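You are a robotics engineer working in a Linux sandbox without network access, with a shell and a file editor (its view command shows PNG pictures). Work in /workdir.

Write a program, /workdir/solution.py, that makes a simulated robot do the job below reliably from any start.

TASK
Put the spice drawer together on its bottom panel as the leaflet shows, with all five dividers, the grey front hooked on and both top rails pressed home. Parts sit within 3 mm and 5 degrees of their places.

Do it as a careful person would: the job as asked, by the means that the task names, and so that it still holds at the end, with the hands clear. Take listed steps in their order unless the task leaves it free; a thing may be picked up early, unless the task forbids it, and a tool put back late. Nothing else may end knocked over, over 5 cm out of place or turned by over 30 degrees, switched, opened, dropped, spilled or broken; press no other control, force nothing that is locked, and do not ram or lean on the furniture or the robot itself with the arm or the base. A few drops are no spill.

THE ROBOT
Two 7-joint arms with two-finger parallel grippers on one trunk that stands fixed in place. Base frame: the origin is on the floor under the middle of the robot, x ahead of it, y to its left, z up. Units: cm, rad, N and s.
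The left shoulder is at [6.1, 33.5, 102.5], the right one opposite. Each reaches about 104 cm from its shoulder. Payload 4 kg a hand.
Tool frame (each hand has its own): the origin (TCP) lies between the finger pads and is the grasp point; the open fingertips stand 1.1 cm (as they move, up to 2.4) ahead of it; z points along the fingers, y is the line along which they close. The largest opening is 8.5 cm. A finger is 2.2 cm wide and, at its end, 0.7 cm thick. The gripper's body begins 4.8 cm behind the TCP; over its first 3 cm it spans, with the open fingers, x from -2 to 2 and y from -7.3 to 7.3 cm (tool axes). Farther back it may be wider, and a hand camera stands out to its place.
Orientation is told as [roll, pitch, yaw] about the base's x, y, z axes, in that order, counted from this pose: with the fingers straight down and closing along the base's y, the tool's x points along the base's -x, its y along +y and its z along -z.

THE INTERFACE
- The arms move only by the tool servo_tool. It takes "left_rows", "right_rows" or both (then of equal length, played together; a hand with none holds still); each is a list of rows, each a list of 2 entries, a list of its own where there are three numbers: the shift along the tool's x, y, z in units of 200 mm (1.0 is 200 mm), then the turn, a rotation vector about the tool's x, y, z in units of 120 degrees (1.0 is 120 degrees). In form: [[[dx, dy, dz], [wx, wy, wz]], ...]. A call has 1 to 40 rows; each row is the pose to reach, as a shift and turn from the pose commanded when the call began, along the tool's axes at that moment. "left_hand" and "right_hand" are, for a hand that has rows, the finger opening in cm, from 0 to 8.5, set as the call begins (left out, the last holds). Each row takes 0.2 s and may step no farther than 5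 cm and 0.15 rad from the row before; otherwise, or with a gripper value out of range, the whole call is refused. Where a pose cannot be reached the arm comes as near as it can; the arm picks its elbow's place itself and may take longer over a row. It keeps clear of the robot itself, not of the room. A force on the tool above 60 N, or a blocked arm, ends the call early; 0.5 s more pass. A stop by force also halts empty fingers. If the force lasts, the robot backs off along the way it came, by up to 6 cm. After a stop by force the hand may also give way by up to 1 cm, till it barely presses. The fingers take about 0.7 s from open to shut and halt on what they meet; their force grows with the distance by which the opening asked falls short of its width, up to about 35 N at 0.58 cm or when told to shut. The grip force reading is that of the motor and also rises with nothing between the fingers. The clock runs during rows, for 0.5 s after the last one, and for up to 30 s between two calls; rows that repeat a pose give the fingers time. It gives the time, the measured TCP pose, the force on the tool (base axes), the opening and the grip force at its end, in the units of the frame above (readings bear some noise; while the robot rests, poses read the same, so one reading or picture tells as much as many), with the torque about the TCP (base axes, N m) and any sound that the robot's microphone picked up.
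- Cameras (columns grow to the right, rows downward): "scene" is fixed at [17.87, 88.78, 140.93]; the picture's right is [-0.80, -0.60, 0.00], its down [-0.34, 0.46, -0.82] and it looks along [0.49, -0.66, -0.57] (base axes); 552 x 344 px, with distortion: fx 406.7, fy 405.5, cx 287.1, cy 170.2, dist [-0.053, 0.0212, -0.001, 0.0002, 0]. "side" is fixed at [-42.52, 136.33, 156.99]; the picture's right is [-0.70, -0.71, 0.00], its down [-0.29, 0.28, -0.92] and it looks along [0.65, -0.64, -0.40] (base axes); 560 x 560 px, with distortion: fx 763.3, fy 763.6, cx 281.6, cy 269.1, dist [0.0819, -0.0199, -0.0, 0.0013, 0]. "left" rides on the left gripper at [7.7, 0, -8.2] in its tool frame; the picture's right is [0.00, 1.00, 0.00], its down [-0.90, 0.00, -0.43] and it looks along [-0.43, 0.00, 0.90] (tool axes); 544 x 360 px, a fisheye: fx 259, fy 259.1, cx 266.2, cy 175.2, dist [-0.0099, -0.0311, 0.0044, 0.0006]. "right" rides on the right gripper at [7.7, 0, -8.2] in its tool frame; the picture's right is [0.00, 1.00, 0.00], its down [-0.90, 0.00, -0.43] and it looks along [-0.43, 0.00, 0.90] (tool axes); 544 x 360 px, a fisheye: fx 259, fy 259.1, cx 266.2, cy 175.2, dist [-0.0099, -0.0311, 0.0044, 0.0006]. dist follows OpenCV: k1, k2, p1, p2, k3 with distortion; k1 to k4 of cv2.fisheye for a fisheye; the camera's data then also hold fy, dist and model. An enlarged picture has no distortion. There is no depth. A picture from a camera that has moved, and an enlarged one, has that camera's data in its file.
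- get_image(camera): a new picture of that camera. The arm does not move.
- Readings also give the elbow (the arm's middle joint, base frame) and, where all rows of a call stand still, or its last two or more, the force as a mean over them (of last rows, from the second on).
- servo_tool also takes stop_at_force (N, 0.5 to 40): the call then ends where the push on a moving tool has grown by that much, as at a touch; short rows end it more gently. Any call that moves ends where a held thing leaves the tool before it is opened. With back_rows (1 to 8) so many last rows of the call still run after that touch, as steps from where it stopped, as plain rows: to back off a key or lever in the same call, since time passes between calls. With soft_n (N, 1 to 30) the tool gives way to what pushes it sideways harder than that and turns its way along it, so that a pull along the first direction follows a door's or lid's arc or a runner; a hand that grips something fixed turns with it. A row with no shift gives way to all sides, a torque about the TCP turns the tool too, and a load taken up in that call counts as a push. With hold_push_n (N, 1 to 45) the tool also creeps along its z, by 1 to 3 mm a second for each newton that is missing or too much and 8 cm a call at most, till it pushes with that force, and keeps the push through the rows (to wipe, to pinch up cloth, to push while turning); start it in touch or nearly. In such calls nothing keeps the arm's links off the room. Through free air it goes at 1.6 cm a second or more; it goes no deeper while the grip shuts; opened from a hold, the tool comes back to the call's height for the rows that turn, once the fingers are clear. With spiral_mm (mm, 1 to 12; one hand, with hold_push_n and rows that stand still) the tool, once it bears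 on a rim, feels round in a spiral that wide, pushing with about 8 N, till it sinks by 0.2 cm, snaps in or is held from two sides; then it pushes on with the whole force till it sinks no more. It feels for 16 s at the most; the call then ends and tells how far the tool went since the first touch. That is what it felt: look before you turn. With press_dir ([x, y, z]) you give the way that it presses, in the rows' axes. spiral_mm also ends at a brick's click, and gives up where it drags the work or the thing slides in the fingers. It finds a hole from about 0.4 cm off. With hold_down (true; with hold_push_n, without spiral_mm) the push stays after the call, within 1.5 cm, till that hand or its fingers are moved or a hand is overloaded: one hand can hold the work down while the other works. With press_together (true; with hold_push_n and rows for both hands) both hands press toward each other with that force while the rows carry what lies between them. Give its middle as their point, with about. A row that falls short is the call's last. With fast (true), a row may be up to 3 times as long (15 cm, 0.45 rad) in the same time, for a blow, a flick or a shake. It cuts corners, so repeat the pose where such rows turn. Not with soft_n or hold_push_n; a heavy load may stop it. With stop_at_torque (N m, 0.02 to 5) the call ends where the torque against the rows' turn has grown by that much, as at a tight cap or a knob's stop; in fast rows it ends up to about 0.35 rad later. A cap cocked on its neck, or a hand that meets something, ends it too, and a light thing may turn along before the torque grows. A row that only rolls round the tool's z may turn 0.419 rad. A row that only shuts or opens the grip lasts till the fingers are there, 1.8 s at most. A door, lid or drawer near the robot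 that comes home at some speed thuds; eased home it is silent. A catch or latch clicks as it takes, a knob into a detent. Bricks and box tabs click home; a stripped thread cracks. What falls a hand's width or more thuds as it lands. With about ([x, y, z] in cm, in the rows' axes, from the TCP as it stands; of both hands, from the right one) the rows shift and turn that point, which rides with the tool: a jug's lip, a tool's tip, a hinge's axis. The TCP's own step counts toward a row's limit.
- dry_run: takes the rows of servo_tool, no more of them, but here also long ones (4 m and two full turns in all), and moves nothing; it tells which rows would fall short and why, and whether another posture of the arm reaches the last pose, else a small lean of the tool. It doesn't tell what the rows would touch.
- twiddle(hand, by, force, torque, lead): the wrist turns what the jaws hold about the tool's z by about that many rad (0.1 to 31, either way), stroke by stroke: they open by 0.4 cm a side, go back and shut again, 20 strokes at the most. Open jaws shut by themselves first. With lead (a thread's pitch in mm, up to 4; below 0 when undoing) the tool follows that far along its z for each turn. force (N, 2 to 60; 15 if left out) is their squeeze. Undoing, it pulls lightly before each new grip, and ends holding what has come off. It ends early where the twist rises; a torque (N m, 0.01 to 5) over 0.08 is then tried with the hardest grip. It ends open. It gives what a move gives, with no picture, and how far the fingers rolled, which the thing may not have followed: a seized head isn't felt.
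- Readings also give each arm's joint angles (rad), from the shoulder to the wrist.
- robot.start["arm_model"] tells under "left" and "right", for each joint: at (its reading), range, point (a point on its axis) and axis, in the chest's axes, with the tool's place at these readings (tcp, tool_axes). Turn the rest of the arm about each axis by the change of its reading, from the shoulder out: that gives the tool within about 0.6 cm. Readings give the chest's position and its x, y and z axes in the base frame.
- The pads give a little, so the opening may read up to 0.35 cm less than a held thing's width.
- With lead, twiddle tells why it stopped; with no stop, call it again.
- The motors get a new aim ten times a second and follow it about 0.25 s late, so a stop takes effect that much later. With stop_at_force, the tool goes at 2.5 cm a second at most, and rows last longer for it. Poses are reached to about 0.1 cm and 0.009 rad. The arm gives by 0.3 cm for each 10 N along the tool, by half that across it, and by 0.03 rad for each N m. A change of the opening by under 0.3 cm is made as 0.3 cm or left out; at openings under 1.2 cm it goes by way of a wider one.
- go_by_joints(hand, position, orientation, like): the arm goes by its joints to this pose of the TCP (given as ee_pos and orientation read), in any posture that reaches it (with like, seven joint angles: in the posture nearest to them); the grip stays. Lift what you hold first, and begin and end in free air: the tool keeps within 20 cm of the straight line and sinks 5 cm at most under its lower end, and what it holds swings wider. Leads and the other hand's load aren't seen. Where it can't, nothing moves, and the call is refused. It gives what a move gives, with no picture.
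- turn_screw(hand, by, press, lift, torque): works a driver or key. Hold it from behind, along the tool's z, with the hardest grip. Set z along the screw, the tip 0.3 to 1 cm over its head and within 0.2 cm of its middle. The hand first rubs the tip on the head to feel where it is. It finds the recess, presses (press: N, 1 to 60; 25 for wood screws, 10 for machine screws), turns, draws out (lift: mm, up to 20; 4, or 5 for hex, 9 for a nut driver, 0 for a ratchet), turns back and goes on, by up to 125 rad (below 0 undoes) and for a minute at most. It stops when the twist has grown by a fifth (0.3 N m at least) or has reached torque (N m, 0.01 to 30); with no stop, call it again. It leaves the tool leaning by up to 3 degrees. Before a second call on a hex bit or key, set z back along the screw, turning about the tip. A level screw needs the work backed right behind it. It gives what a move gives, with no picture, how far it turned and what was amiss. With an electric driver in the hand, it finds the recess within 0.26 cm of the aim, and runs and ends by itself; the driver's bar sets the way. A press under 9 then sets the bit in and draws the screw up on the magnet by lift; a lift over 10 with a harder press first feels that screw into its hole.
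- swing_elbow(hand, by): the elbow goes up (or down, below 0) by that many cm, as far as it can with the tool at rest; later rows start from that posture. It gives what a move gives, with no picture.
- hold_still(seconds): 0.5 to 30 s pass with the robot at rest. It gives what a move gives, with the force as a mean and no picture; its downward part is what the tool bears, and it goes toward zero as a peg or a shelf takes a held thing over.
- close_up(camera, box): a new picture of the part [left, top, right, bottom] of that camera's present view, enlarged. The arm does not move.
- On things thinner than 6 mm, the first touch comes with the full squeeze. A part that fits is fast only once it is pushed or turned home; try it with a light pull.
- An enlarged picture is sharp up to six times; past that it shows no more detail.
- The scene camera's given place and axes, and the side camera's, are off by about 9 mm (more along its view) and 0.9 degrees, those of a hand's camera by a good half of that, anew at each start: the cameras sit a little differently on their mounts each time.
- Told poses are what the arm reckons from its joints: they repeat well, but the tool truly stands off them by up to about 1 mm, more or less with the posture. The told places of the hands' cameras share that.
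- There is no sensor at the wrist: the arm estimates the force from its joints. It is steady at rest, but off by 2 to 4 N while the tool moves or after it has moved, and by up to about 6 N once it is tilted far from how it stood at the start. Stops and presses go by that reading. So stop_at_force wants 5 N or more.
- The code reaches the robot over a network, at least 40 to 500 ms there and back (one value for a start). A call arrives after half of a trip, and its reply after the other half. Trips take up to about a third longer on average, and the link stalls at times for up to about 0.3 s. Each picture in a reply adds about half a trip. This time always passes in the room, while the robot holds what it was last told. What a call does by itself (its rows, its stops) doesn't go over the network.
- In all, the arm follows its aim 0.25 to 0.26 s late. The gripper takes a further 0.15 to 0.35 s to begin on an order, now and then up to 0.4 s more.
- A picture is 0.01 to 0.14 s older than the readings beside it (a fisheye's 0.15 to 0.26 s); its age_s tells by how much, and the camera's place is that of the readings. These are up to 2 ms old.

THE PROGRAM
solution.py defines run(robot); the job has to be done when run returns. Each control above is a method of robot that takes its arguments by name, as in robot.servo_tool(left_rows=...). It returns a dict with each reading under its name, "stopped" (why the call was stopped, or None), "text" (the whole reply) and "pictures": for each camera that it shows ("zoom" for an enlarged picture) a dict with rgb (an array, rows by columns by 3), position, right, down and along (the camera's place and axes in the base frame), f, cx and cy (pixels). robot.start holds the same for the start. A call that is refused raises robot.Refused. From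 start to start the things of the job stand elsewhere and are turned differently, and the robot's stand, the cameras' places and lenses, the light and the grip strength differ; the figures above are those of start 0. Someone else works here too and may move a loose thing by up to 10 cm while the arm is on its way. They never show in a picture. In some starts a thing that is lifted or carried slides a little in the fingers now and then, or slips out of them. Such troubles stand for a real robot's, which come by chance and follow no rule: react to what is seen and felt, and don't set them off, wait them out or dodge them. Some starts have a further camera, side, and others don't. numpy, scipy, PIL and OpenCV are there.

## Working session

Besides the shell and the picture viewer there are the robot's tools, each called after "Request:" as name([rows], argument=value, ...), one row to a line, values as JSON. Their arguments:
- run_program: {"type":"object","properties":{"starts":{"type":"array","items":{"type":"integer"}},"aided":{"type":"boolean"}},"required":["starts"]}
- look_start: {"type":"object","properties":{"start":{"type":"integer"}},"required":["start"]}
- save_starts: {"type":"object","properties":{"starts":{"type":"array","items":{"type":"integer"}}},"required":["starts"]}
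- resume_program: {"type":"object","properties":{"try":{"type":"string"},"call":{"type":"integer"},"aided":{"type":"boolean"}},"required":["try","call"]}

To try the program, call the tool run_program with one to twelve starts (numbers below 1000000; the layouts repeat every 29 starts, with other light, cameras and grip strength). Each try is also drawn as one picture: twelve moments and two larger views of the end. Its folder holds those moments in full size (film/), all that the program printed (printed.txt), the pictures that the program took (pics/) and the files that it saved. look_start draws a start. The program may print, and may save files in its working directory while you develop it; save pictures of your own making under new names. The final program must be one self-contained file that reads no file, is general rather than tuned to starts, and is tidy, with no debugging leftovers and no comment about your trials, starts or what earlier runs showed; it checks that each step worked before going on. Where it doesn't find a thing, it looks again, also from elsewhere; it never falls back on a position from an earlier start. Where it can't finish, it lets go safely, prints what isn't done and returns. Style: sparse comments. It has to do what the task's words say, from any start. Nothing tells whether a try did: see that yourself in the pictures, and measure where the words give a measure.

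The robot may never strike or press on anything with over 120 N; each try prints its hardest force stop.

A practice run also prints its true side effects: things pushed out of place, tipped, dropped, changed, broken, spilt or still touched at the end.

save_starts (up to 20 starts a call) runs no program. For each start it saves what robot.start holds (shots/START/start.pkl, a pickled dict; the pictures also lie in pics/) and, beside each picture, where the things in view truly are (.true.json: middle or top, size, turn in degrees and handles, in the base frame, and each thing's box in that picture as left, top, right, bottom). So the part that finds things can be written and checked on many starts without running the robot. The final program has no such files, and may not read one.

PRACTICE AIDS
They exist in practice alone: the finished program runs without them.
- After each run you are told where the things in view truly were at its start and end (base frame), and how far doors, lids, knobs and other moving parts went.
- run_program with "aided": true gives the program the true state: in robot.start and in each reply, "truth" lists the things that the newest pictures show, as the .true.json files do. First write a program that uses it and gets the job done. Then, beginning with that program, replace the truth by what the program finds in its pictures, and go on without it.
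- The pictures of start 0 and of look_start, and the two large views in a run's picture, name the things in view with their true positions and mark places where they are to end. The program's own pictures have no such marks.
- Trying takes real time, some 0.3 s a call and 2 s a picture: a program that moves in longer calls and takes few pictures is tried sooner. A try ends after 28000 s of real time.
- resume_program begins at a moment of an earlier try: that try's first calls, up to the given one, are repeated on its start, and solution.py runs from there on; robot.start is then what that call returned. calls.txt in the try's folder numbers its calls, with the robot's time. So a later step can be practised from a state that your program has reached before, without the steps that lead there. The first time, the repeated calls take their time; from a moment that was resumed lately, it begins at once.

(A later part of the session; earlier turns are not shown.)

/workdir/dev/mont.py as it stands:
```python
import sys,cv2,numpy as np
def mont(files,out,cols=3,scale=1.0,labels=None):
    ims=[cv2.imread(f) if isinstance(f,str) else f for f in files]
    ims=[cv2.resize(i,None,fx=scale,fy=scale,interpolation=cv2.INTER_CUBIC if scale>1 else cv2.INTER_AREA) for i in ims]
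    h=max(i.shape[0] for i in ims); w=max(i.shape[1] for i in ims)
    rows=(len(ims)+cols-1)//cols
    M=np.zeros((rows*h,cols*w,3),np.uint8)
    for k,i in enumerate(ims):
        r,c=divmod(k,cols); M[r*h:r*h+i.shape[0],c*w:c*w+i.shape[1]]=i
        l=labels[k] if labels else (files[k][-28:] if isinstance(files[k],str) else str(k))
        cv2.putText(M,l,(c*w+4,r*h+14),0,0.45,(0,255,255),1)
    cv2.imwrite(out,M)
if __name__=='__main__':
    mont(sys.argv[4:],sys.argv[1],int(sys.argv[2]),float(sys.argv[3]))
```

View /workdir/view/m.png

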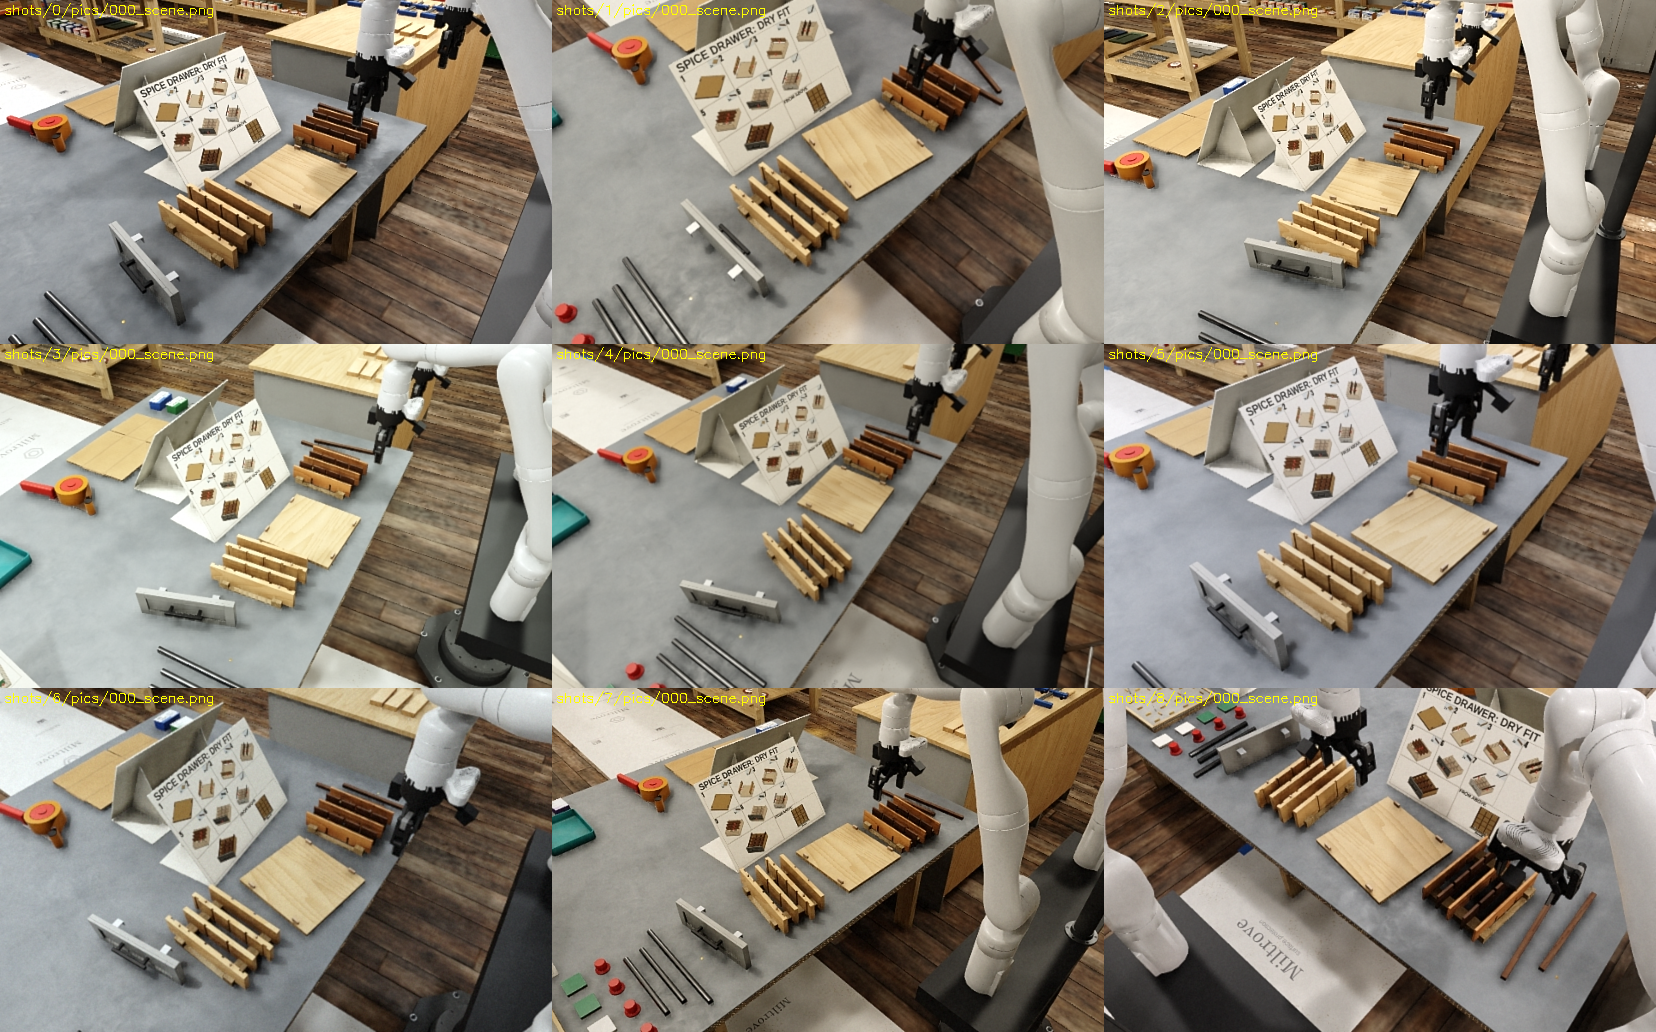

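```bash
cd /workdir; cat > dev/base.py <<'E'
import numpy as np, cv2, pickle, math
from scipy.spatial.transform import Rotation as Rot
R0=np.diag([-1.,1.,-1.])
def rmat(rpy): return Rot.from_euler('xyz',rpy).as_matrix()@R0
def down(yaw=0,pitch=0,roll=0): return Rot.from_euler('z',yaw).as_matrix()@Rot.from_euler('xy',[roll,pitch]).as_matrix()@R0
class Bot:
    def __init__(s,robot):
        s.r=robot; s.last=robot.start; s.n=0
        s.cmd={h:s.pose(h) for h in('left','right')}
    def pose(s,h): return np.array(s.last[h+'_ee_pos'],float), rmat(s.last[h+'_orientation'])
    def rows(s,h,p,R,step=4.0,astep=0.14):
        p0,Ra=s.cmd[h]; d=Ra.T@(np.array(p,float)-p0); w=Rot.from_matrix(Ra.T@R).as_rotvec()
        n=max(1,int(math.ceil(max(np.linalg.norm(d)/step,np.linalg.norm(w)/astep))))
        return [[list(map(float,d*k/n/20)),list(map(float,w*k/n/(2*np.pi/3)))] for k in range(1,n+1)]
    def move(s,h,p,R,grip=None,step=4.0,**kw):
        rows=s.rows(h,p,R,step)
        a={h+'_rows':rows}
        if grip is not None: a[h+'_hand']=grip
        s.last=s.r.servo_tool(**a,**kw)
        s.cmd[h]=(np.array(p,float),R) if not s.last['stopped'] else s.pose(h)
        q,Rq=s.pose(h)
        print('move',h,np.round(p,2),'->',q,'err',np.round(np.linalg.norm(q-p),2),round(Rot.from_matrix(Rq.T@R).magnitude(),3),s.last['stopped'],s.last[h+'_ft_force'],s.last[h+'_grip_width'],list(s.last['pictures']))
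        return s.last
E
cat > dev/ex1.py <<'E'
def run(robot):
    b=Bot(robot)
    def T(name): return [t for t in robot.start['truth'] if t['name']==name]
    print(robot.start['truth'][:2])
    r=robot.close_up(camera='scene',box=[130,40,290,200]); print(r['text']); print({k:v for k,v in r['pictures']['zoom'].items() if k!='rgb'}, r['pictures']['zoom']['rgb'].shape)
    r=b.move('left',[66,12,100],down(0,-0.75)); print(r['text'])
    r=robot.get_image(camera='left'); print(r['text'])
    r=robot.close_up(camera='left',box=[140,0,400,260]); print(r['text']); print({k:v for k,v in r['pictures']['zoom'].items() if k!='rgb'}, r['pictures']['zoom']['rgb'].shape)
    b.move('left',[66,12,95],down(0,0))
    r=robot.get_image(camera='left')
    b.move('left',[68,40,95],down(0,0))
    r=robot.get_image(camera='left')
    b.move('left',[68,60,95],down(0,0))
    r=robot.get_image(camera='left')
    b.move('right',[68,-12,93],down(0,0))
    r=robot.get_image(camera='right')
    b.move('right',[70,-27,90],down(0,0))
    r=robot.get_image(camera='right')
E
cat dev/base.py dev/ex1.py > solution.py
```

```text
(no output)
```

Request:
run_program(starts=[0], aided=true)

```text
start 0: the program ran to its end; ended at 14 s after 14 calls; force stops 0; side effects: none; picture: runs/003_start0/film.png
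truly, at the start (base frame, cm): drawer bottom middle [71.1, 12.6, 75.2], turned -91.0 degrees; drawer side middle [74.6, 47.0, 78.0], turned -93.0 degrees; drawer end middle [74.4, 42.7, 77.6], turned 87.0 degrees; dark divider middle [73.5, -8.3, 77.3], turned -89.0 degrees; drawer side middle [74.3, 38.3, 78.0], turned 87.0 degrees; drawer end middle [74.1, 34.0, 77.6], turned -93.0 degrees; dark divider middle [73.6, -15.7, 77.3], turned -89.0 degrees; light divider middle [73.5, -4.6, 77.3], turned -89.0 degrees; light divider middle [73.5, -12.0, 77.3], turned -89.0 degrees; light divider middle [73.6, -19.4, 77.3], turned -89.0 degrees; grey shaker front middle [74.2, 61.1, 78.4], turned -100.0 degrees; walnut top rail middle [77.9, -24.5, 74.6], turned -92.0 degrees; walnut top rail middle [78.9, -29.7, 74.6], turned -92.0 degrees; divider rack middle [73.5, -12.0, 75.1], turned -89.0 degrees; board rack middle [74.3, 40.5, 75.1], turned -93.0 degrees
truly, at the end (base frame, cm): drawer bottom middle [71.1, 12.6, 75.2], turned -91.0 degrees; drawer side middle [74.6, 47.0, 78.0], turned -93.0 degrees; drawer end middle [74.4, 42.7, 77.6], turned 87.0 degrees; dark divider middle [73.5, -8.3, 77.3], turned -89.0 degrees; drawer side middle [74.3, 38.3, 78.0], turned 87.0 degrees; drawer end middle [74.1, 34.0, 77.6], turned -93.0 degrees; dark divider middle [73.6, -15.7, 77.3], turned -89.0 degrees; light divider middle [73.5, -4.6, 77.3], turned -89.0 degrees; light divider middle [73.5, -12.0, 77.3], turned -89.0 degrees; light divider middle [73.6, -19.4, 77.3], turned -89.0 degrees; grey shaker front middle [74.2, 61.1, 78.4], turned -100.0 degrees; walnut top rail middle [77.9, -24.5, 74.6], turned -92.0 degrees; walnut top rail middle [78.9, -29.7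, 74.6], turned -92.0 degrees; divider rack middle [73.5, -12.0, 75.1], turned -89.0 degrees; board rack middle [74.3, 40.5, 75.1], turned -93.0 degrees; long black edging middle [73.0, 75.7, 74.7], turned -90.0 degrees
[{'name': 'drawer bottom', 'centre': [71.1, 12.6, 75.2], 'size': [24.0, 25.0, 2.4], 'yaw': -91.0, 'tilt': 0, 'foot_top_z': [74.0, 76.4]}, {'name': 'drawer side', 'centre': [74.6, 47.0, 78.0], 'size': [1.3, 25.0, 6.4], 'yaw': -93.0, 'tilt': 0, 'foot_top_z': [74.8, 81.2]}]
2.14 times; it has an f, cx and cy of its own
{'position': array([ 17.87,  88.78, 140.93]), 'right': array([-0.8008, -0.5989,  0.    ]), 'down': array([-0.3417,  0.4569, -0.8212]), 'along': array([ 0.4918, -0.6577, -0.5706]), 'f': 868.6, 'cx': 442.5, 'cy': 281.9, 'age_s': 0.119} (347, 552, 3)
move left [ 66  12 100] -> [ 65.94  12.04 100.  ] err 0.07 0.004 None [-0.1, 1.2, 0.9] 8.52 []
t: 2.1
left_ee_pos: [65.94, 12.04, 100.0]
left_orientation: [0.0, -0.752, -0.003]
left_ft_force: [-0.1, 1.2, 0.9]
left_torque: [0.03, 0.08, -0.24]
left_grip_width: 8.52
left_gripper_force: 0.0
left_joint angles: [0.456, 0.449, -0.051, 1.726, 0.93, 0.44, 1.899]
left_elbow: [22.61, 25.51, 140.4]
right_ee_pos: [47.46, -26.38, 102.37]
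right_orientation: [0.0, 0.0, 0.002]
right_ft_force: [-0.9, 0.1, -1.1]
right_torque: [0.01, -0.16, 0.0]
right_grip_width: 8.52
right_gripper_force: 0.1
right_joint angles: [-0.639, 0.665, -1.4, 1.56, 0.656, 1.473, 2.354]
right_elbow: [25.79, -49.01, 136.01]
left joints allow a turn about the tool's z of: [1.396, -6.283]
chest position: [-0.01, -0.0, 102.48]
chest axes: [[1.0, 0.0, 0.0], [0.0, 1.0, 0.0], [0.0, 0.0, 1.0]]
taken
1.51 times; it has an f, cx and cy of its own
{'position': array([ 54.83,  12.04, 100.75]), 'right': array([ 5.4e-03,  1.0e+00, -4.0e-04]), 'down': array([ 0.3639, -0.0015,  0.9314]), 'along': array([ 0.9314, -0.0051, -0.3639]), 'f': 391.5, 'cx': 261.4, 'cy': 382.4, 'age_s': 0.217} (544, 544, 3)
move left [66 12 95] -> [66.02 11.99 95.06] err 0.06 0.004 None [-0.1, 0.4, 0.5] 8.52 []
move left [68 40 95] -> [68.03 40.03 95.04] err 0.06 0.003 None [0.7, 0.6, 1.9] 8.52 []
move left [68 60 95] -> [67.91 54.47 94.91] err 5.53 0.01 None [0.4, 0.2, 0.4] 8.52 []
move right [ 68 -12  93] -> [ 68.   -11.96  93.  ] err 0.04 0.007 None [-1.1, -0.6, -0.7] 8.52 []
move right [ 70 -27  90] -> [ 69.98 -26.91  89.97] err 0.1 0.006 None [-0.9, 0.3, -0.2] 8.52 []
```

```bash
cd /workdir; ls -R runs/003_start0; cat runs/003_start0/calls.txt
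```

```text
runs/003_start0:
calls.txt
film
film.png
pics
printed.txt
solution.py

runs/003_start0/film:
00_0s.png
01_0s.png
02_7s.png
03_7s.png
04_7s.png
05_7s.png
06_13s.png
07_13s.png
08_13s.png
09_13s.png
10_14s.png
11_14s.png

runs/003_start0/pics:
000_left.json
000_left.png
000_right.json
000_right.png
000_scene.json
000_scene.png
000_side.json
000_side.png
001_zoom.json
001_zoom.png
003_left.json
003_left.png
004_zoom.json
004_zoom.png
006_left.json
006_left.png
009_left.json
009_left.png
011_left.json
011_left.png
013_right.json
013_right.png
016_right.json
016_right.png
1 0.1 s close_up
2 2.1 s servo_tool
3 2.2 s get_image
4 2.4 s close_up
5 4.3 s servo_tool
6 4.7 s get_image
7 7.0 s servo_tool
8 7.2 s get_image
9 9.7 s servo_tool
10 9.8 s get_image
11 11.9 s servo_tool
12 12.0 s get_image
13 13.5 s servo_tool
14 13.6 s get_image
```

View /workdir/runs/003_start0/pics/003_left.png

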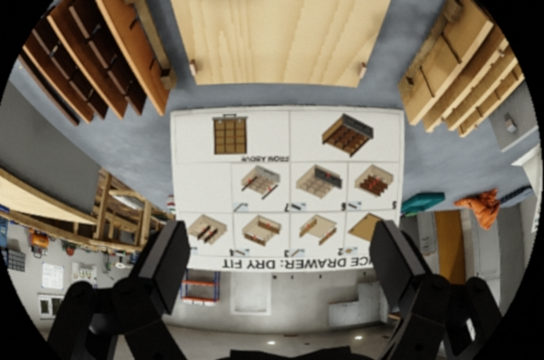

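View /workdir/runs/003_start0/pics/004_zoom.png

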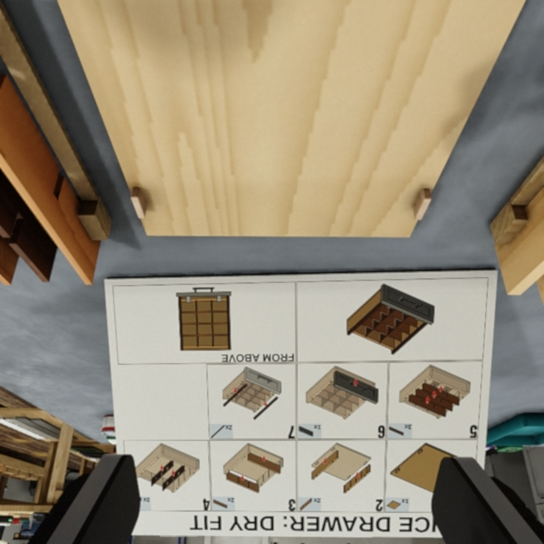

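```bash
cd /workdir; python3 dev/mont.py view/m.png 3 1 runs/003_start0/pics/{001_zoom,006_left,009_left,011_left,013_right,016_right}.png
```

```text
(no output)
```

View /workdir/view/m.png

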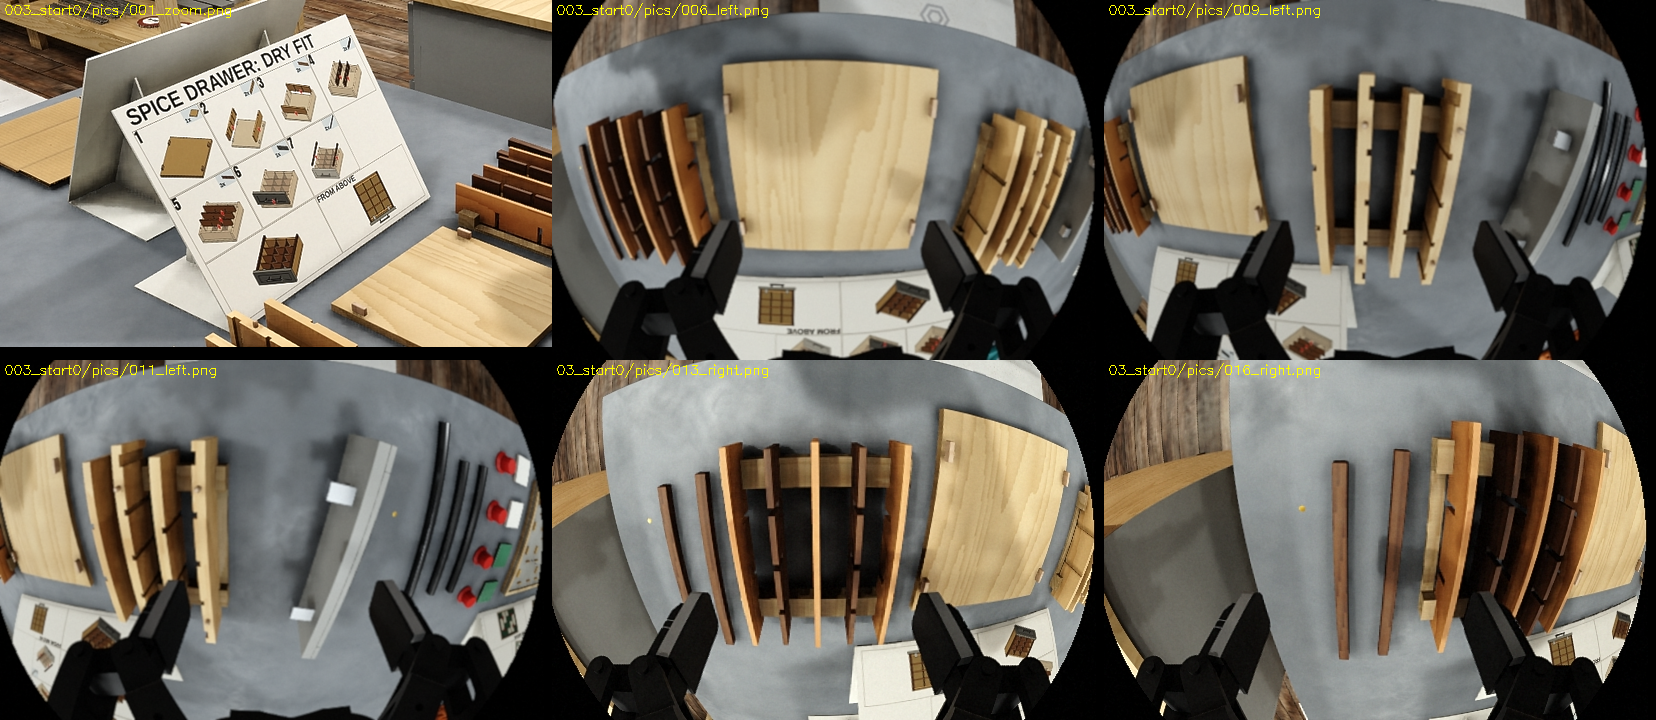

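```bash
cd /workdir; cat > dev/ex1.py <<'E'
def run(robot):
    b=Bot(robot)
    def Z(cam,box,name):
        r=robot.close_up(camera=cam,box=box); z=r['pictures']['zoom']; print(name,r['text'],z['rgb'].shape,z['f'],z['cx'],z['cy'])
        cv2.imwrite(name+'.png',z['rgb'][::-1,::-1,::-1])
    r=b.move('left',[66,12,100],down(0,-0.75),grip=8.5)
    for i,(x,y) in enumerate([(370,238),(315,235),(258,233),(205,232),(372,184),(318,182),(260,182),(348,134),(230,134)]):
        Z('left',[x-38,y-28,x+38,y+28],f'leaf{i+1}')
    r=b.move('left',[68,40,95],down(0,0))
    r=b.move('left',[68,60,95],down(0,0)); print(r['text'])
    r=robot.dry_run(left_rows=[[[0,0.2,0],[0,0,0]],[[0,0.5,0],[0,0,0]]]); print(r['text']); print(r.keys())
E
cat dev/base.py dev/ex1.py > solution.py
```

```text
(no output)
```

Request:
run_program(starts=[0], aided=true)

```text
start 0: the program ran to its end; ended at 9 s after 13 calls; force stops 0; side effects: none; picture: runs/004_start0/film.png
truly, at the start (base frame, cm): drawer bottom middle [71.1, 12.6, 75.2], turned -91.0 degrees; drawer side middle [74.6, 47.0, 78.0], turned -93.0 degrees; drawer end middle [74.4, 42.7, 77.6], turned 87.0 degrees; dark divider middle [73.5, -8.3, 77.3], turned -89.0 degrees; drawer side middle [74.3, 38.3, 78.0], turned 87.0 degrees; drawer end middle [74.1, 34.0, 77.6], turned -93.0 degrees; dark divider middle [73.6, -15.7, 77.3], turned -89.0 degrees; light divider middle [73.5, -4.6, 77.3], turned -89.0 degrees; light divider middle [73.5, -12.0, 77.3], turned -89.0 degrees; light divider middle [73.6, -19.4, 77.3], turned -89.0 degrees; grey shaker front middle [74.2, 61.1, 78.4], turned -100.0 degrees; walnut top rail middle [77.9, -24.5, 74.6], turned -92.0 degrees; walnut top rail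 middle [78.9, -29.7, 74.6], turned -92.0 degrees; divider rack middle [73.5, -12.0, 75.1], turned -89.0 degrees; board rack middle [74.3, 40.5, 75.1], turned -93.0 degrees
truly, at the end (base frame, cm): drawer bottom middle [71.1, 12.6, 75.2], turned -91.0 degrees; drawer side middle [74.6, 47.0, 78.0], turned -93.0 degrees; drawer end middle [74.4, 42.7, 77.6], turned 87.0 degrees; dark divider middle [73.5, -8.3, 77.3], turned -89.0 degrees; drawer side middle [74.3, 38.3, 78.0], turned 87.0 degrees; drawer end middle [74.1, 34.0, 77.6], turned -93.0 degrees; dark divider middle [73.6, -15.7, 77.3], turned -89.0 degrees; light divider middle [73.5, -4.6, 77.3], turned -89.0 degrees; light divider middle [73.5, -12.0, 77.3], turned -89.0 degrees; light divider middle [73.6, -19.4, 77.3], turned -89.0 degrees; grey shaker front middle [74.2, 61.1, 78.4], turned -100.0 degrees; walnut top rail middle [77.9, -24.5, 74.6], turned -92.0 degrees; walnut top rail middle [78.9, -29.7, 74.6], turned -92.0 degrees; board rack middle [74.3, 40.5, 75.1], turned -93.0 degrees; long black edging middle [73.0, 75.7, 74.7], turned -90.0 degrees; short black edging middle [73.0, 80.2, 74.7], turned -90.0 degrees
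move left [ 66  12 100] -> [ 65.93  12.   100.05] err 0.09 0.005 None [0.4, 1.6, -0.4] 8.52 []
leaf1 5.42 times; it has an f, cx and cy of its own (544, 544, 3) 1404.3 -367.8 -116.8
leaf2 6.51 times; it has an f, cx and cy of its own (544, 544, 3) 1685.7 -71.0 -143.2
leaf3 6.82 times; it has an f, cx and cy of its own (544, 544, 3) 1766.2 331.2 -138.0
leaf4 6.34 times; it has an f, cx and cy of its own (544, 544, 3) 1642.8 692.4 -115.9
leaf5 5.80 times; it has an f, cx and cy of its own (544, 544, 3) 1502.1 -403.6 213.4
leaf6 6.76 times; it has an f, cx and cy of its own (544, 544, 3) 1751.3 -94.0 223.0
leaf7 7.06 times; it has an f, cx and cy of its own (544, 544, 3) 1828.6 317.0 222.8
leaf8 6.09 times; it has an f, cx and cy of its own (544, 544, 3) 1577.7 -269.7 547.2
leaf9 6.77 times; it has an f, cx and cy of its own (544, 544, 3) 1754.2 530.9 564.1
move left [68 40 95] -> [68.   40.04 95.04] err 0.06 0.006 None [0.6, -0.5, 0.8] 8.52 []
move left [68 60 95] -> [67.93 54.44 94.89] err 5.56 0.005 None [0.0, -0.5, 1.4] 8.52 []
t: 8.5
left_ee_pos: [67.93, 54.44, 94.89]
left_orientation: [-0.004, 0.002, 0.002]
left_ft_force: [0.0, -0.5, 1.4]
left_torque: [0.23, -0.05, -0.01]
left_grip_width: 8.52
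left_gripper_force: 0.0
left_joint angles: [-0.593, 1.295, -1.784, 0.634, 1.569, 1.92, 3.07]
left_elbow: [38.69, 56.59, 114.58]
left hand out of reach, approached as far as the arm can: row 4 (row 4: joint 7 at its end (1 is at the shoulder); short by 1.6 cm and 0.0 rad)
right_ee_pos: [47.45, -26.39, 102.37]
right_orientation: [0.0, 0.0, 0.002]
right_ft_force: [-0.3, 0.0, -1.3]
right_torque: [0.03, -0.07, 0.0]
right_grip_width: 8.52
right_gripper_force: 0.0
right_joint angles: [-0.639, 0.665, -1.4, 1.56, 0.656, 1.473, 2.354]
right_elbow: [25.79, -49.01, 136.01]
left joints allow a turn about the tool's z of: [0.0, -6.109]
chest position: [-0.01, -0.0, 102.48]
chest axes: [[1.0, 0.0, 0.0], [0.0, 1.0, 0.0], [0.0, 0.0, 1.0]]
left hand would fall short: row 1, 2 (row 1: joint 7 at its end (1 is at the shoulder); short by 3.8 cm and 0.0 rad; another posture of the arm reaches the last pose)
dict_keys(['stopped', 'text', 'left hand would fall short', 'truth', 'pictures'])
```

```bash
cd /workdir; ls runs/004_start0; python3 dev/mont.py view/m.png 3 1 runs/004_start0/leaf{1,2,3,4,5,6,7,8,9}.png
```

```text
calls.txt
film
film.png
leaf1.png
leaf2.png
leaf3.png
leaf4.png
leaf5.png
leaf6.png
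leaf7.png
leaf8.png
leaf9.png
pics
printed.txt
solution.py
```

View /workdir/view/m.png

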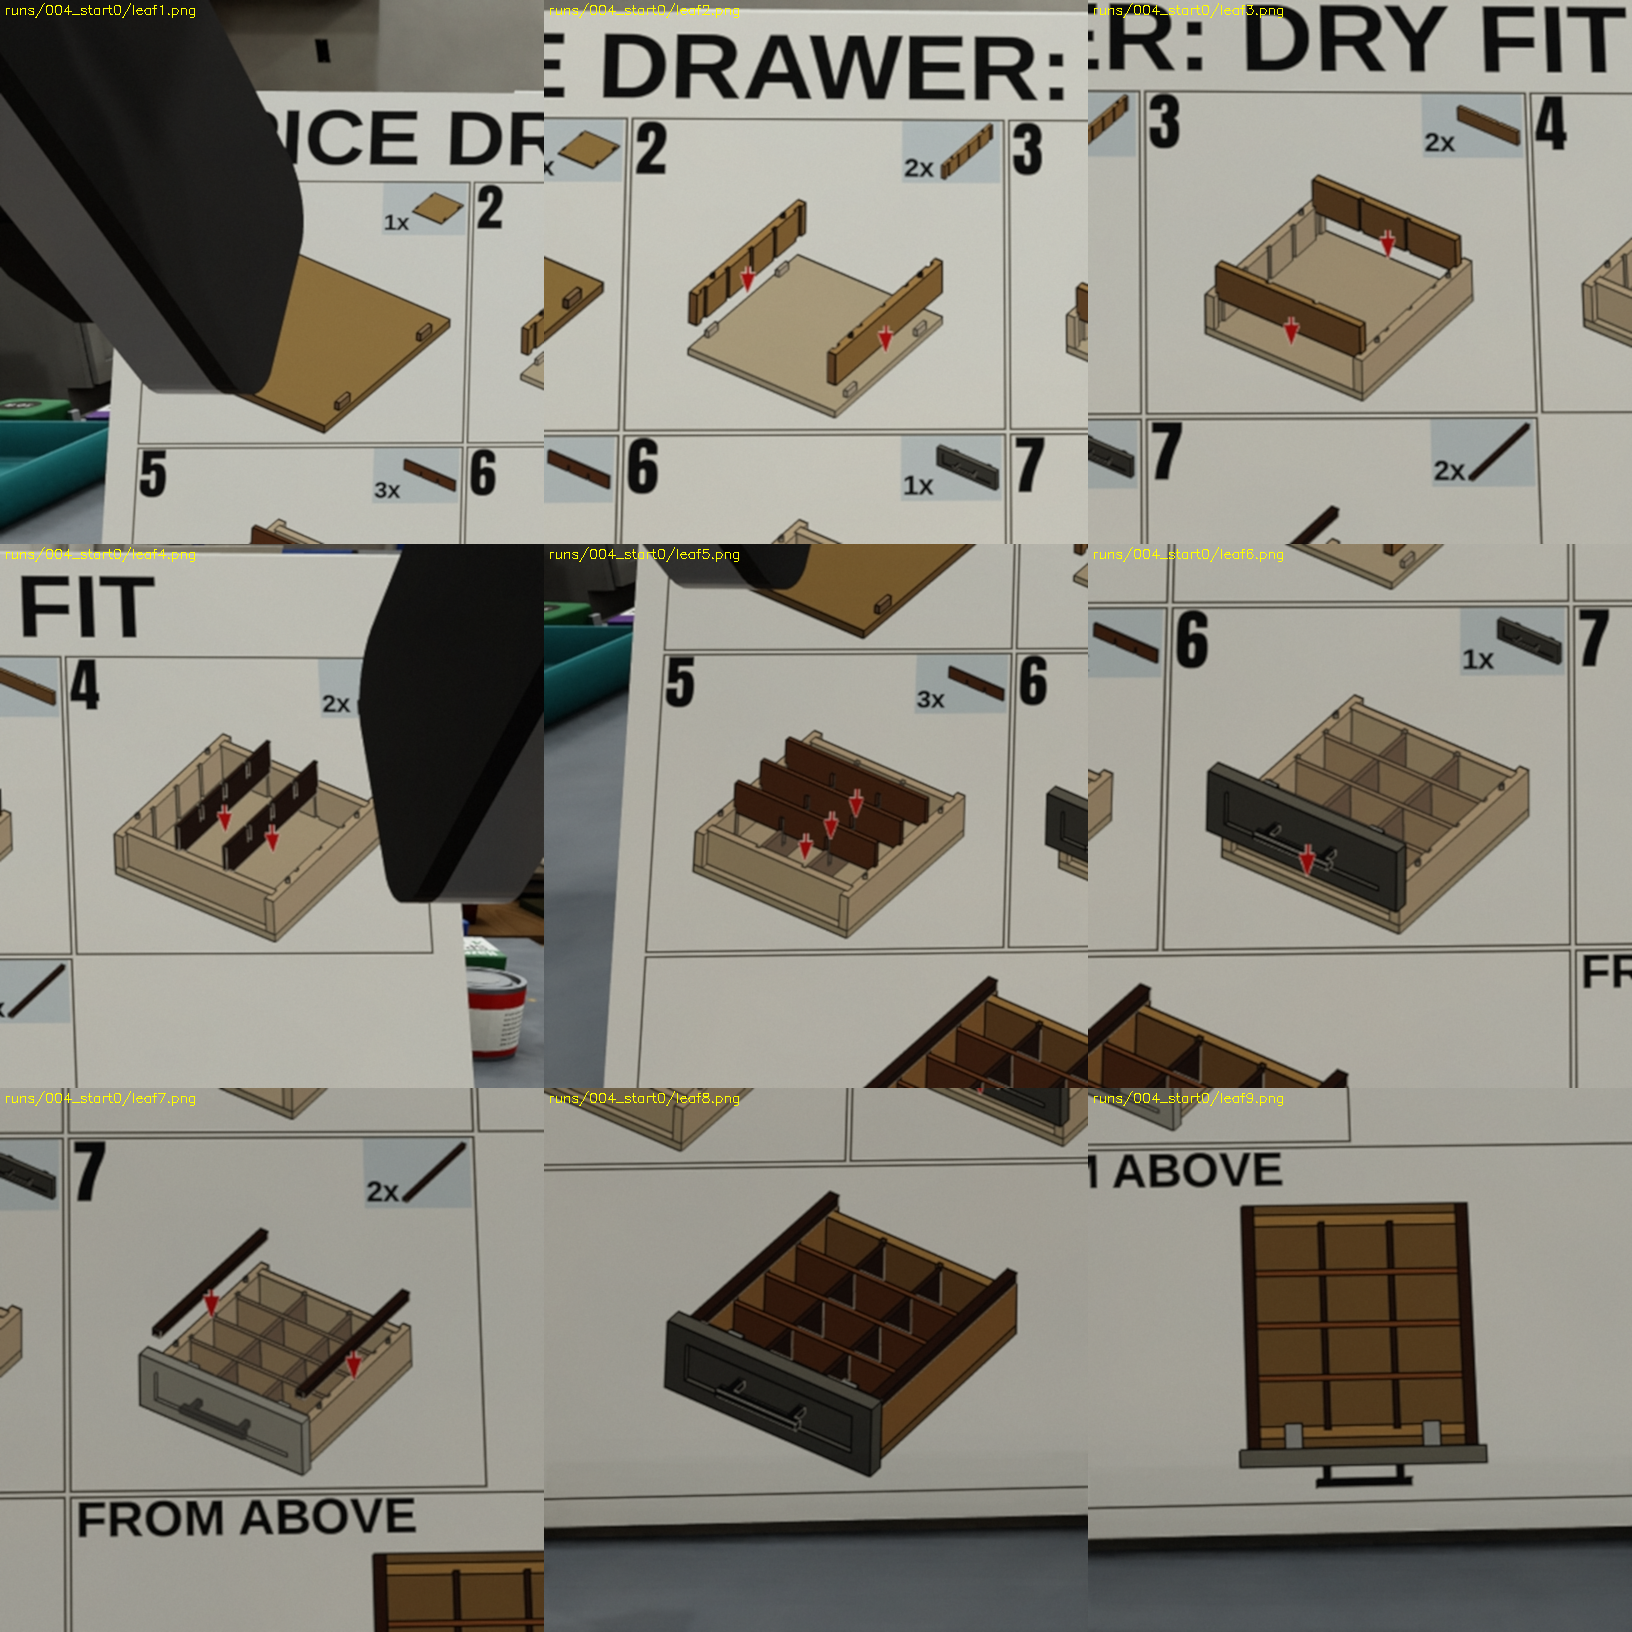

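```bash
cd /workdir; cat >> dev/base.py <<'E'

class Kin:
    def __init__(s,m,chest):
        s.q0=np.array(m['at']); s.lim=np.array(m['range']); s.pt=np.array(m['point'])+chest
        s.ax=np.array(m['axis']); s.ax/=np.linalg.norm(s.ax,axis=1)[:,None]
        s.tcp=np.array(m['tcp'])+chest; s.R=Rot.from_matrix(np.array(m['tool_axes']).T).as_matrix()
        s.K=np.array([[[0,-a[2],a[1]],[a[2],0,-a[0]],[-a[1],a[0],0]] for a in s.ax]); s.K2=s.K@s.K
    def fk(s,q):
        d=q-s.q0; Rs=np.eye(3)+np.sin(d)[:,None,None]*s.K+(1-np.cos(d))[:,None,None]*s.K2
        R=np.eye(3); t=np.zeros(3); P=np.empty((7,3)); A=np.empty((7,3))
        for i in range(7):
            P[i]=R@s.pt[i]+t; A[i]=R@s.ax[i]
            R=R@Rs[i]; t=P[i]-R@s.pt[i]
        return R@s.tcp+t,R@s.R,P,A
    def ik(s,p,R,q,margin=0.12,it=60,pref=None):
        q=np.array(q,float); lo=s.lim[:,0]+margin; hi=s.lim[:,1]-margin
        for k in range(it):
            pp,RR,P,A=s.fk(q)
            e=np.r_[(p-pp)/30,cv2.Rodrigues(R@RR.T)[0].ravel()]
            J=np.r_[np.cross(A,pp-P).T/30,A.T]
            Ji=J.T@np.linalg.inv(J@J.T+1e-3*np.eye(6))
            dq=Ji@e
            if pref is not None and k<it-15: dq+=0.3*(np.eye(7)-Ji@J)@(pref-q)
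            elif np.linalg.norm(e)<1e-4: break
            q=np.clip(q+dq*min(1,0.5/(np.abs(dq).max()+1e-9)),lo,hi)
        return q,np.linalg.norm(e)
def look_pose(cam,target,up):
    # tool pose that puts the hand camera at cam, looking at target; "up" is the picture's up
    a=np.array(target,float)-cam; a/=np.linalg.norm(a)
    d=-np.array(up,float); d-=a*(a@d); d/=np.linalg.norm(d); r=np.cross(d,a)
    C=np.array([[0,1,0],[-0.902,0,-0.431],[-0.431,0,0.902]]).T
    R=Rot.from_matrix(np.array([r,d,a]).T@np.linalg.inv(C)).as_matrix()
    return np.array(cam,float)-R@[7.7,0,-8.2],R
E
cat > dev/t1.py <<'E'
exec(open('dev/base.py').read())
d=pickle.load(open('shots/0/start.pkl','rb'))
K={h:Kin(d['arm_model'][h],np.array(d['chest position'])) for h in ('left','right')}
np.set_printoptions(precision=2,suppress=True,linewidth=150)
print(K['left'].fk(np.array([-0.593, 1.295, -1.784, 0.634, 1.569, 1.92, 3.07]))[:2])
print(K['left'].fk(np.array([0.456, 0.449, -0.051, 1.726, 0.93, 0.44, 1.899]))[:2])
for h in K:
    p,R,P,A=K[h].fk(np.zeros(7)); print(h,p,R,P,A,sep='\n')
for y in (-10,10,33,60,80):
  for x in (50,60,70,76):
    q,e=K['left'].ik(np.array([x,y,80.]),down(0),[0,.8,0,1.3,0,1,1.57],pref=np.array([0,.8,0,1.3,0,1,1.57])); print(x,y,q,round(e,4))
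E
python3 dev/t1.py
```

```text
(array([67.89, 54.4 , 94.87]), array([[-1.,  0., -0.],
       [ 0.,  1., -0.],
       [ 0., -0., -1.]]))
(array([65.89, 11.97, 99.94]), array([[-0.73,  0.01,  0.68],
       [ 0.  ,  1.  , -0.  ],
       [-0.68,  0.  , -0.73]]))
left
[  5.98  32.86 206.95]
[[-1. -0. -0.]
 [ 0. -1.  0.]
 [-0.  0.  1.]]
[[  5.99  33.    89.64]
 [  5.99  33.54 102.48]
 [  5.99  34.18 123.52]
 [  5.99  33.54 144.56]
 [  5.99  32.9  165.41]
 [  5.99  32.88 176.  ]
 [  5.99  32.86 192.74]]
[[ 0.  0. -1.]
 [ 0.  1.  0.]
 [-0. -0.  1.]
 [ 0.  1. -0.]
 [-0.  0.  1.]
 [ 0.  1.  0.]
 [-0.  0.  1.]]
right
[  6.   -32.86 206.93]
[[-1.  0. -0.]
 [-0. -1. -0.]
 [-0. -0.  1.]]
[[  5.99 -33.    89.64]
 [  5.99 -33.54 102.48]
 [  5.99 -34.18 123.52]
 [  5.99 -33.54 144.55]
 [  5.99 -32.9  165.4 ]
 [  5.99 -32.88 175.98]
 [  5.99 -32.86 192.73]]
[[ 0.  0.  1.]
 [ 0.  1.  0.]
 [ 0. -0. -1.]
 [ 0.  1. -0.]
 [-0. -0. -1.]
 [-0.  1. -0.]
 [ 0.  0. -1.]]
50 -10 [ 0.63  0.98 -0.31  1.13  0.29  1.07  2.19] 0.0
60 -10 [ 0.61  1.18 -0.2   0.66  0.19  1.32  2.4 ] 0.0
70 -10 [ 0.57  1.67  0.11  0.15 -0.12  1.92  2.5 ] 1.0459
76 -10 [ 0.52  1.8   0.13  0.15 -0.13  1.92  2.5 ] 1.5002
50 10 [ 0.23  0.78 -0.41  1.64  0.4   0.8   2.33] 0.0
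60 10 [ 0.22  0.93 -0.35  1.27  0.34  1.    2.51] 0.0
70 10 [ 0.27  1.14 -0.24  0.74  0.23  1.27  2.7 ] 0.0
76 10 [ 0.32  1.47  0.02  0.15 -0.02  1.73  2.83] 0.3687
50 33 [-0.31  0.7  -0.47  1.85  0.47  0.7   2.72] 0.0
60 33 [-0.24  0.85 -0.41  1.47  0.4   0.9   2.84] 0.0
70 33 [-0.16  1.05 -0.39  1.    0.37  1.15  2.93] 0.0077
76 33 [-0.11  1.24 -0.46  0.57  0.44  1.39  2.93] 0.0739
50 60 [-1.08  1.04 -1.02  1.55  0.96  1.11  2.93] 0.0433
60 60 [-0.89  1.19 -1.08  1.18  1.01  1.31  2.93] 0.1022
70 60 [-0.62  1.34 -1.07  0.61  1.03  1.5   2.93] 0.3064
76 60 [-0.32  1.51 -0.32  0.15  0.41  1.76  2.93] 0.7087
50 80 [-1.21  1.42 -1.5   0.96  1.41  1.6   2.93] 0.4632
60 80 [-0.85  1.38 -1.01  0.39  0.98  1.55  2.93] 0.7378
70 80 [-0.5   1.62 -0.21  0.15  0.52  1.91  2.93] 1.2355
76 80 [-0.47  1.76 -0.05  0.15  0.44  1.92  2.93] 1.5833
```

```bash
cd /workdir; cat >> dev/base.py <<'E'
def gik(K,p,R,qnow=None):
    best=None
    sgn=-K.fk(np.zeros(7))[3][0][2]
    d=p-K.pt[0]; a=-sgn*math.atan2(d[1],d[0])
    for j5 in (0,1.2,-1.2):
      for j6 in (1.0,-0.6):
        for j7 in (-2,0,2):
            pref=np.array([a,0.8,0,1.3,j5,j6,j7])
            q,e=K.ik(p,R,pref,it=30)
            if e>2e-3: continue
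            el=K.fk(q)[2][3][2]
            c=-el/10+0.3*abs(q[4])+0.1*abs(q[6])+(0.1*np.abs(q-qnow).sum() if qnow is not None else 0)
            if best is None or c<best[0]: best=(c,q)
    return None if best is None else best[1]
def to_rpy(R): return [float(v) for v in Rot.from_matrix(R@R0).as_euler('xyz')]
def fish_proj(pic,P):
    Pc=(np.atleast_2d(P)-pic['position'])@np.array([pic['right'],pic['down'],pic['along']]).T
    r=np.hypot(Pc[:,0],Pc[:,1]); th=np.arctan2(r,Pc[:,2]); k=pic['dist']
    td=th*(1+k[0]*th**2+k[1]*th**4+k[2]*th**6+k[3]*th**8); s=td/np.maximum(r,1e-9)
    return np.c_[pic['cx']+pic['f']*s*Pc[:,0],pic['cy']+pic['fy']*s*Pc[:,1]]
class Bot2(Bot):
    def __init__(s,robot):
        super().__init__(robot)
        s.K={h:Kin(robot.start['arm_model'][h],np.array(robot.start['chest position'])) for h in ('left','right')}
        s.log=[]
    def q(s,h): return np.array(s.last[h+'_joint angles'])
    def jump(s,h,p,R):
        q=gik(s.K[h],np.array(p,float),R,s.q(h))
        if q is None: print('no ik',p); return False
        try: s.last=s.r.go_by_joints(hand=h,position=[float(v) for v in p],orientation=to_rpy(R),like=[float(v) for v in q])
        except s.r.Refused as e: print('refused',e); return False
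        s.cmd[h]=(np.array(p,float),R); a,Ra=s.pose(h)
        print('jump',h,np.round(p,1),np.round(a-p,2),np.round(q,2),s.q(h),s.last['stopped'],s.last['t'])
        return True
    def snap(s,h,name,pts=(),half=40):
        r=s.r.get_image(camera=h); pic=r['pictures'][h]
        s.log.append((name,h,s.pose(h),pic,r.get('truth')))
        for i,P in enumerate(pts):
            u,v=fish_proj(pic,P)[0]; hf=half
            u=min(max(u,hf),544-hf); v=min(max(v,hf),360-hf)
            z=s.r.close_up(camera=h,box=[int(u-hf),int(v-hf),int(u+hf),int(v+hf)])['pictures']['zoom']
            s.log.append((f'{name}_{i}',h,s.pose(h),z,None))
            cv2.imwrite(f'{name}_{i}.png',z['rgb'][:,:,::-1])
        cv2.imwrite(f'{name}.png',pic['rgb'][:,:,::-1])
        pickle.dump(s.log,open('log.pkl','wb'))
E
cat > dev/ex1.py <<'E'
def run(robot):
    b=Bot2(robot)
    def view(h,cam,tgt,up,name,pts,half=45):
        p,R=look_pose(np.array(cam,float),tgt,up)
        hi=b.cmd[h][0].copy()
        if hi[2]<99: b.move(h,[hi[0],hi[1],99],b.cmd[h][1])
        if b.jump(h,[p[0],p[1],max(p[2],99)],R):
            if p[2]<99: b.move(h,p,R)
            b.snap(h,name,pts,half)
    b.move('right',[47,-40,102],down(0))
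    view('left',[60,12.6,103],[71,12.6,75],[-1,0,0],'bot_a',[[62,1.2,75.5],[62,24,75.5],[80,1.2,75.5],[80,24,75.5]])
    view('left',[64,8,95],[62,24,75],[0,-1,0],'bot_b',[[62,24,75.5],[80,24,75.5]])
    view('left',[68,18,93],[72,34,78],[0,-1,0],'end_a',[[64,34,78],[70,34,78],[78,34,78],[84,33.5,78]])
    view('left',[66,41,101],[66,41,78],[1,0,0],'top_a',[[64,39,81],[64,47,81],[70,39,81],[70,45,81]],35)
    view('left',[50,41,92],[63,41,78],[-1,0,0],'endon',[[62,39,78],[62,47,78]],50)
    view('left',[68,44,98],[72,61,78],[0,-1,0],'front_a',[[66,61,80],[80,58,80],[62,62,78]])
    view('left',[48,62,90],[62,63,78],[-1,0,0],'front_b',[[62,63,78],[66,61,81]],60)
    view('left',[62,14,90],[68,-4.6,77],[0,1,0],'div_a',[[63,-4.6,77],[70,-4.6,77],[78,-4.6,77]])
    b.move('left',[b.cmd['left'][0][0],b.cmd['left'][0][1],105],b.cmd['left'][1])
    b.jump('left',[50,40,105],down(np.pi))
    view('right',[66,-12,100],[66,-12,78],[1,0,0],'dtop',[[64,-8.3,80],[69,-8.3,80],[73.5,-8.3,80]],35)
    view('right',[50,-12,90],[63,-12,77],[-1,0,0],'dend',[[63,-10,77]],60)
    view('right',[52,-27,88],[65,-27,75],[-1,0,0],'rail',[[66,-24,75],[66,-29.3,75]],40)
E
cat dev/base.py dev/ex1.py > solution.py
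```

```text
(no output)
```

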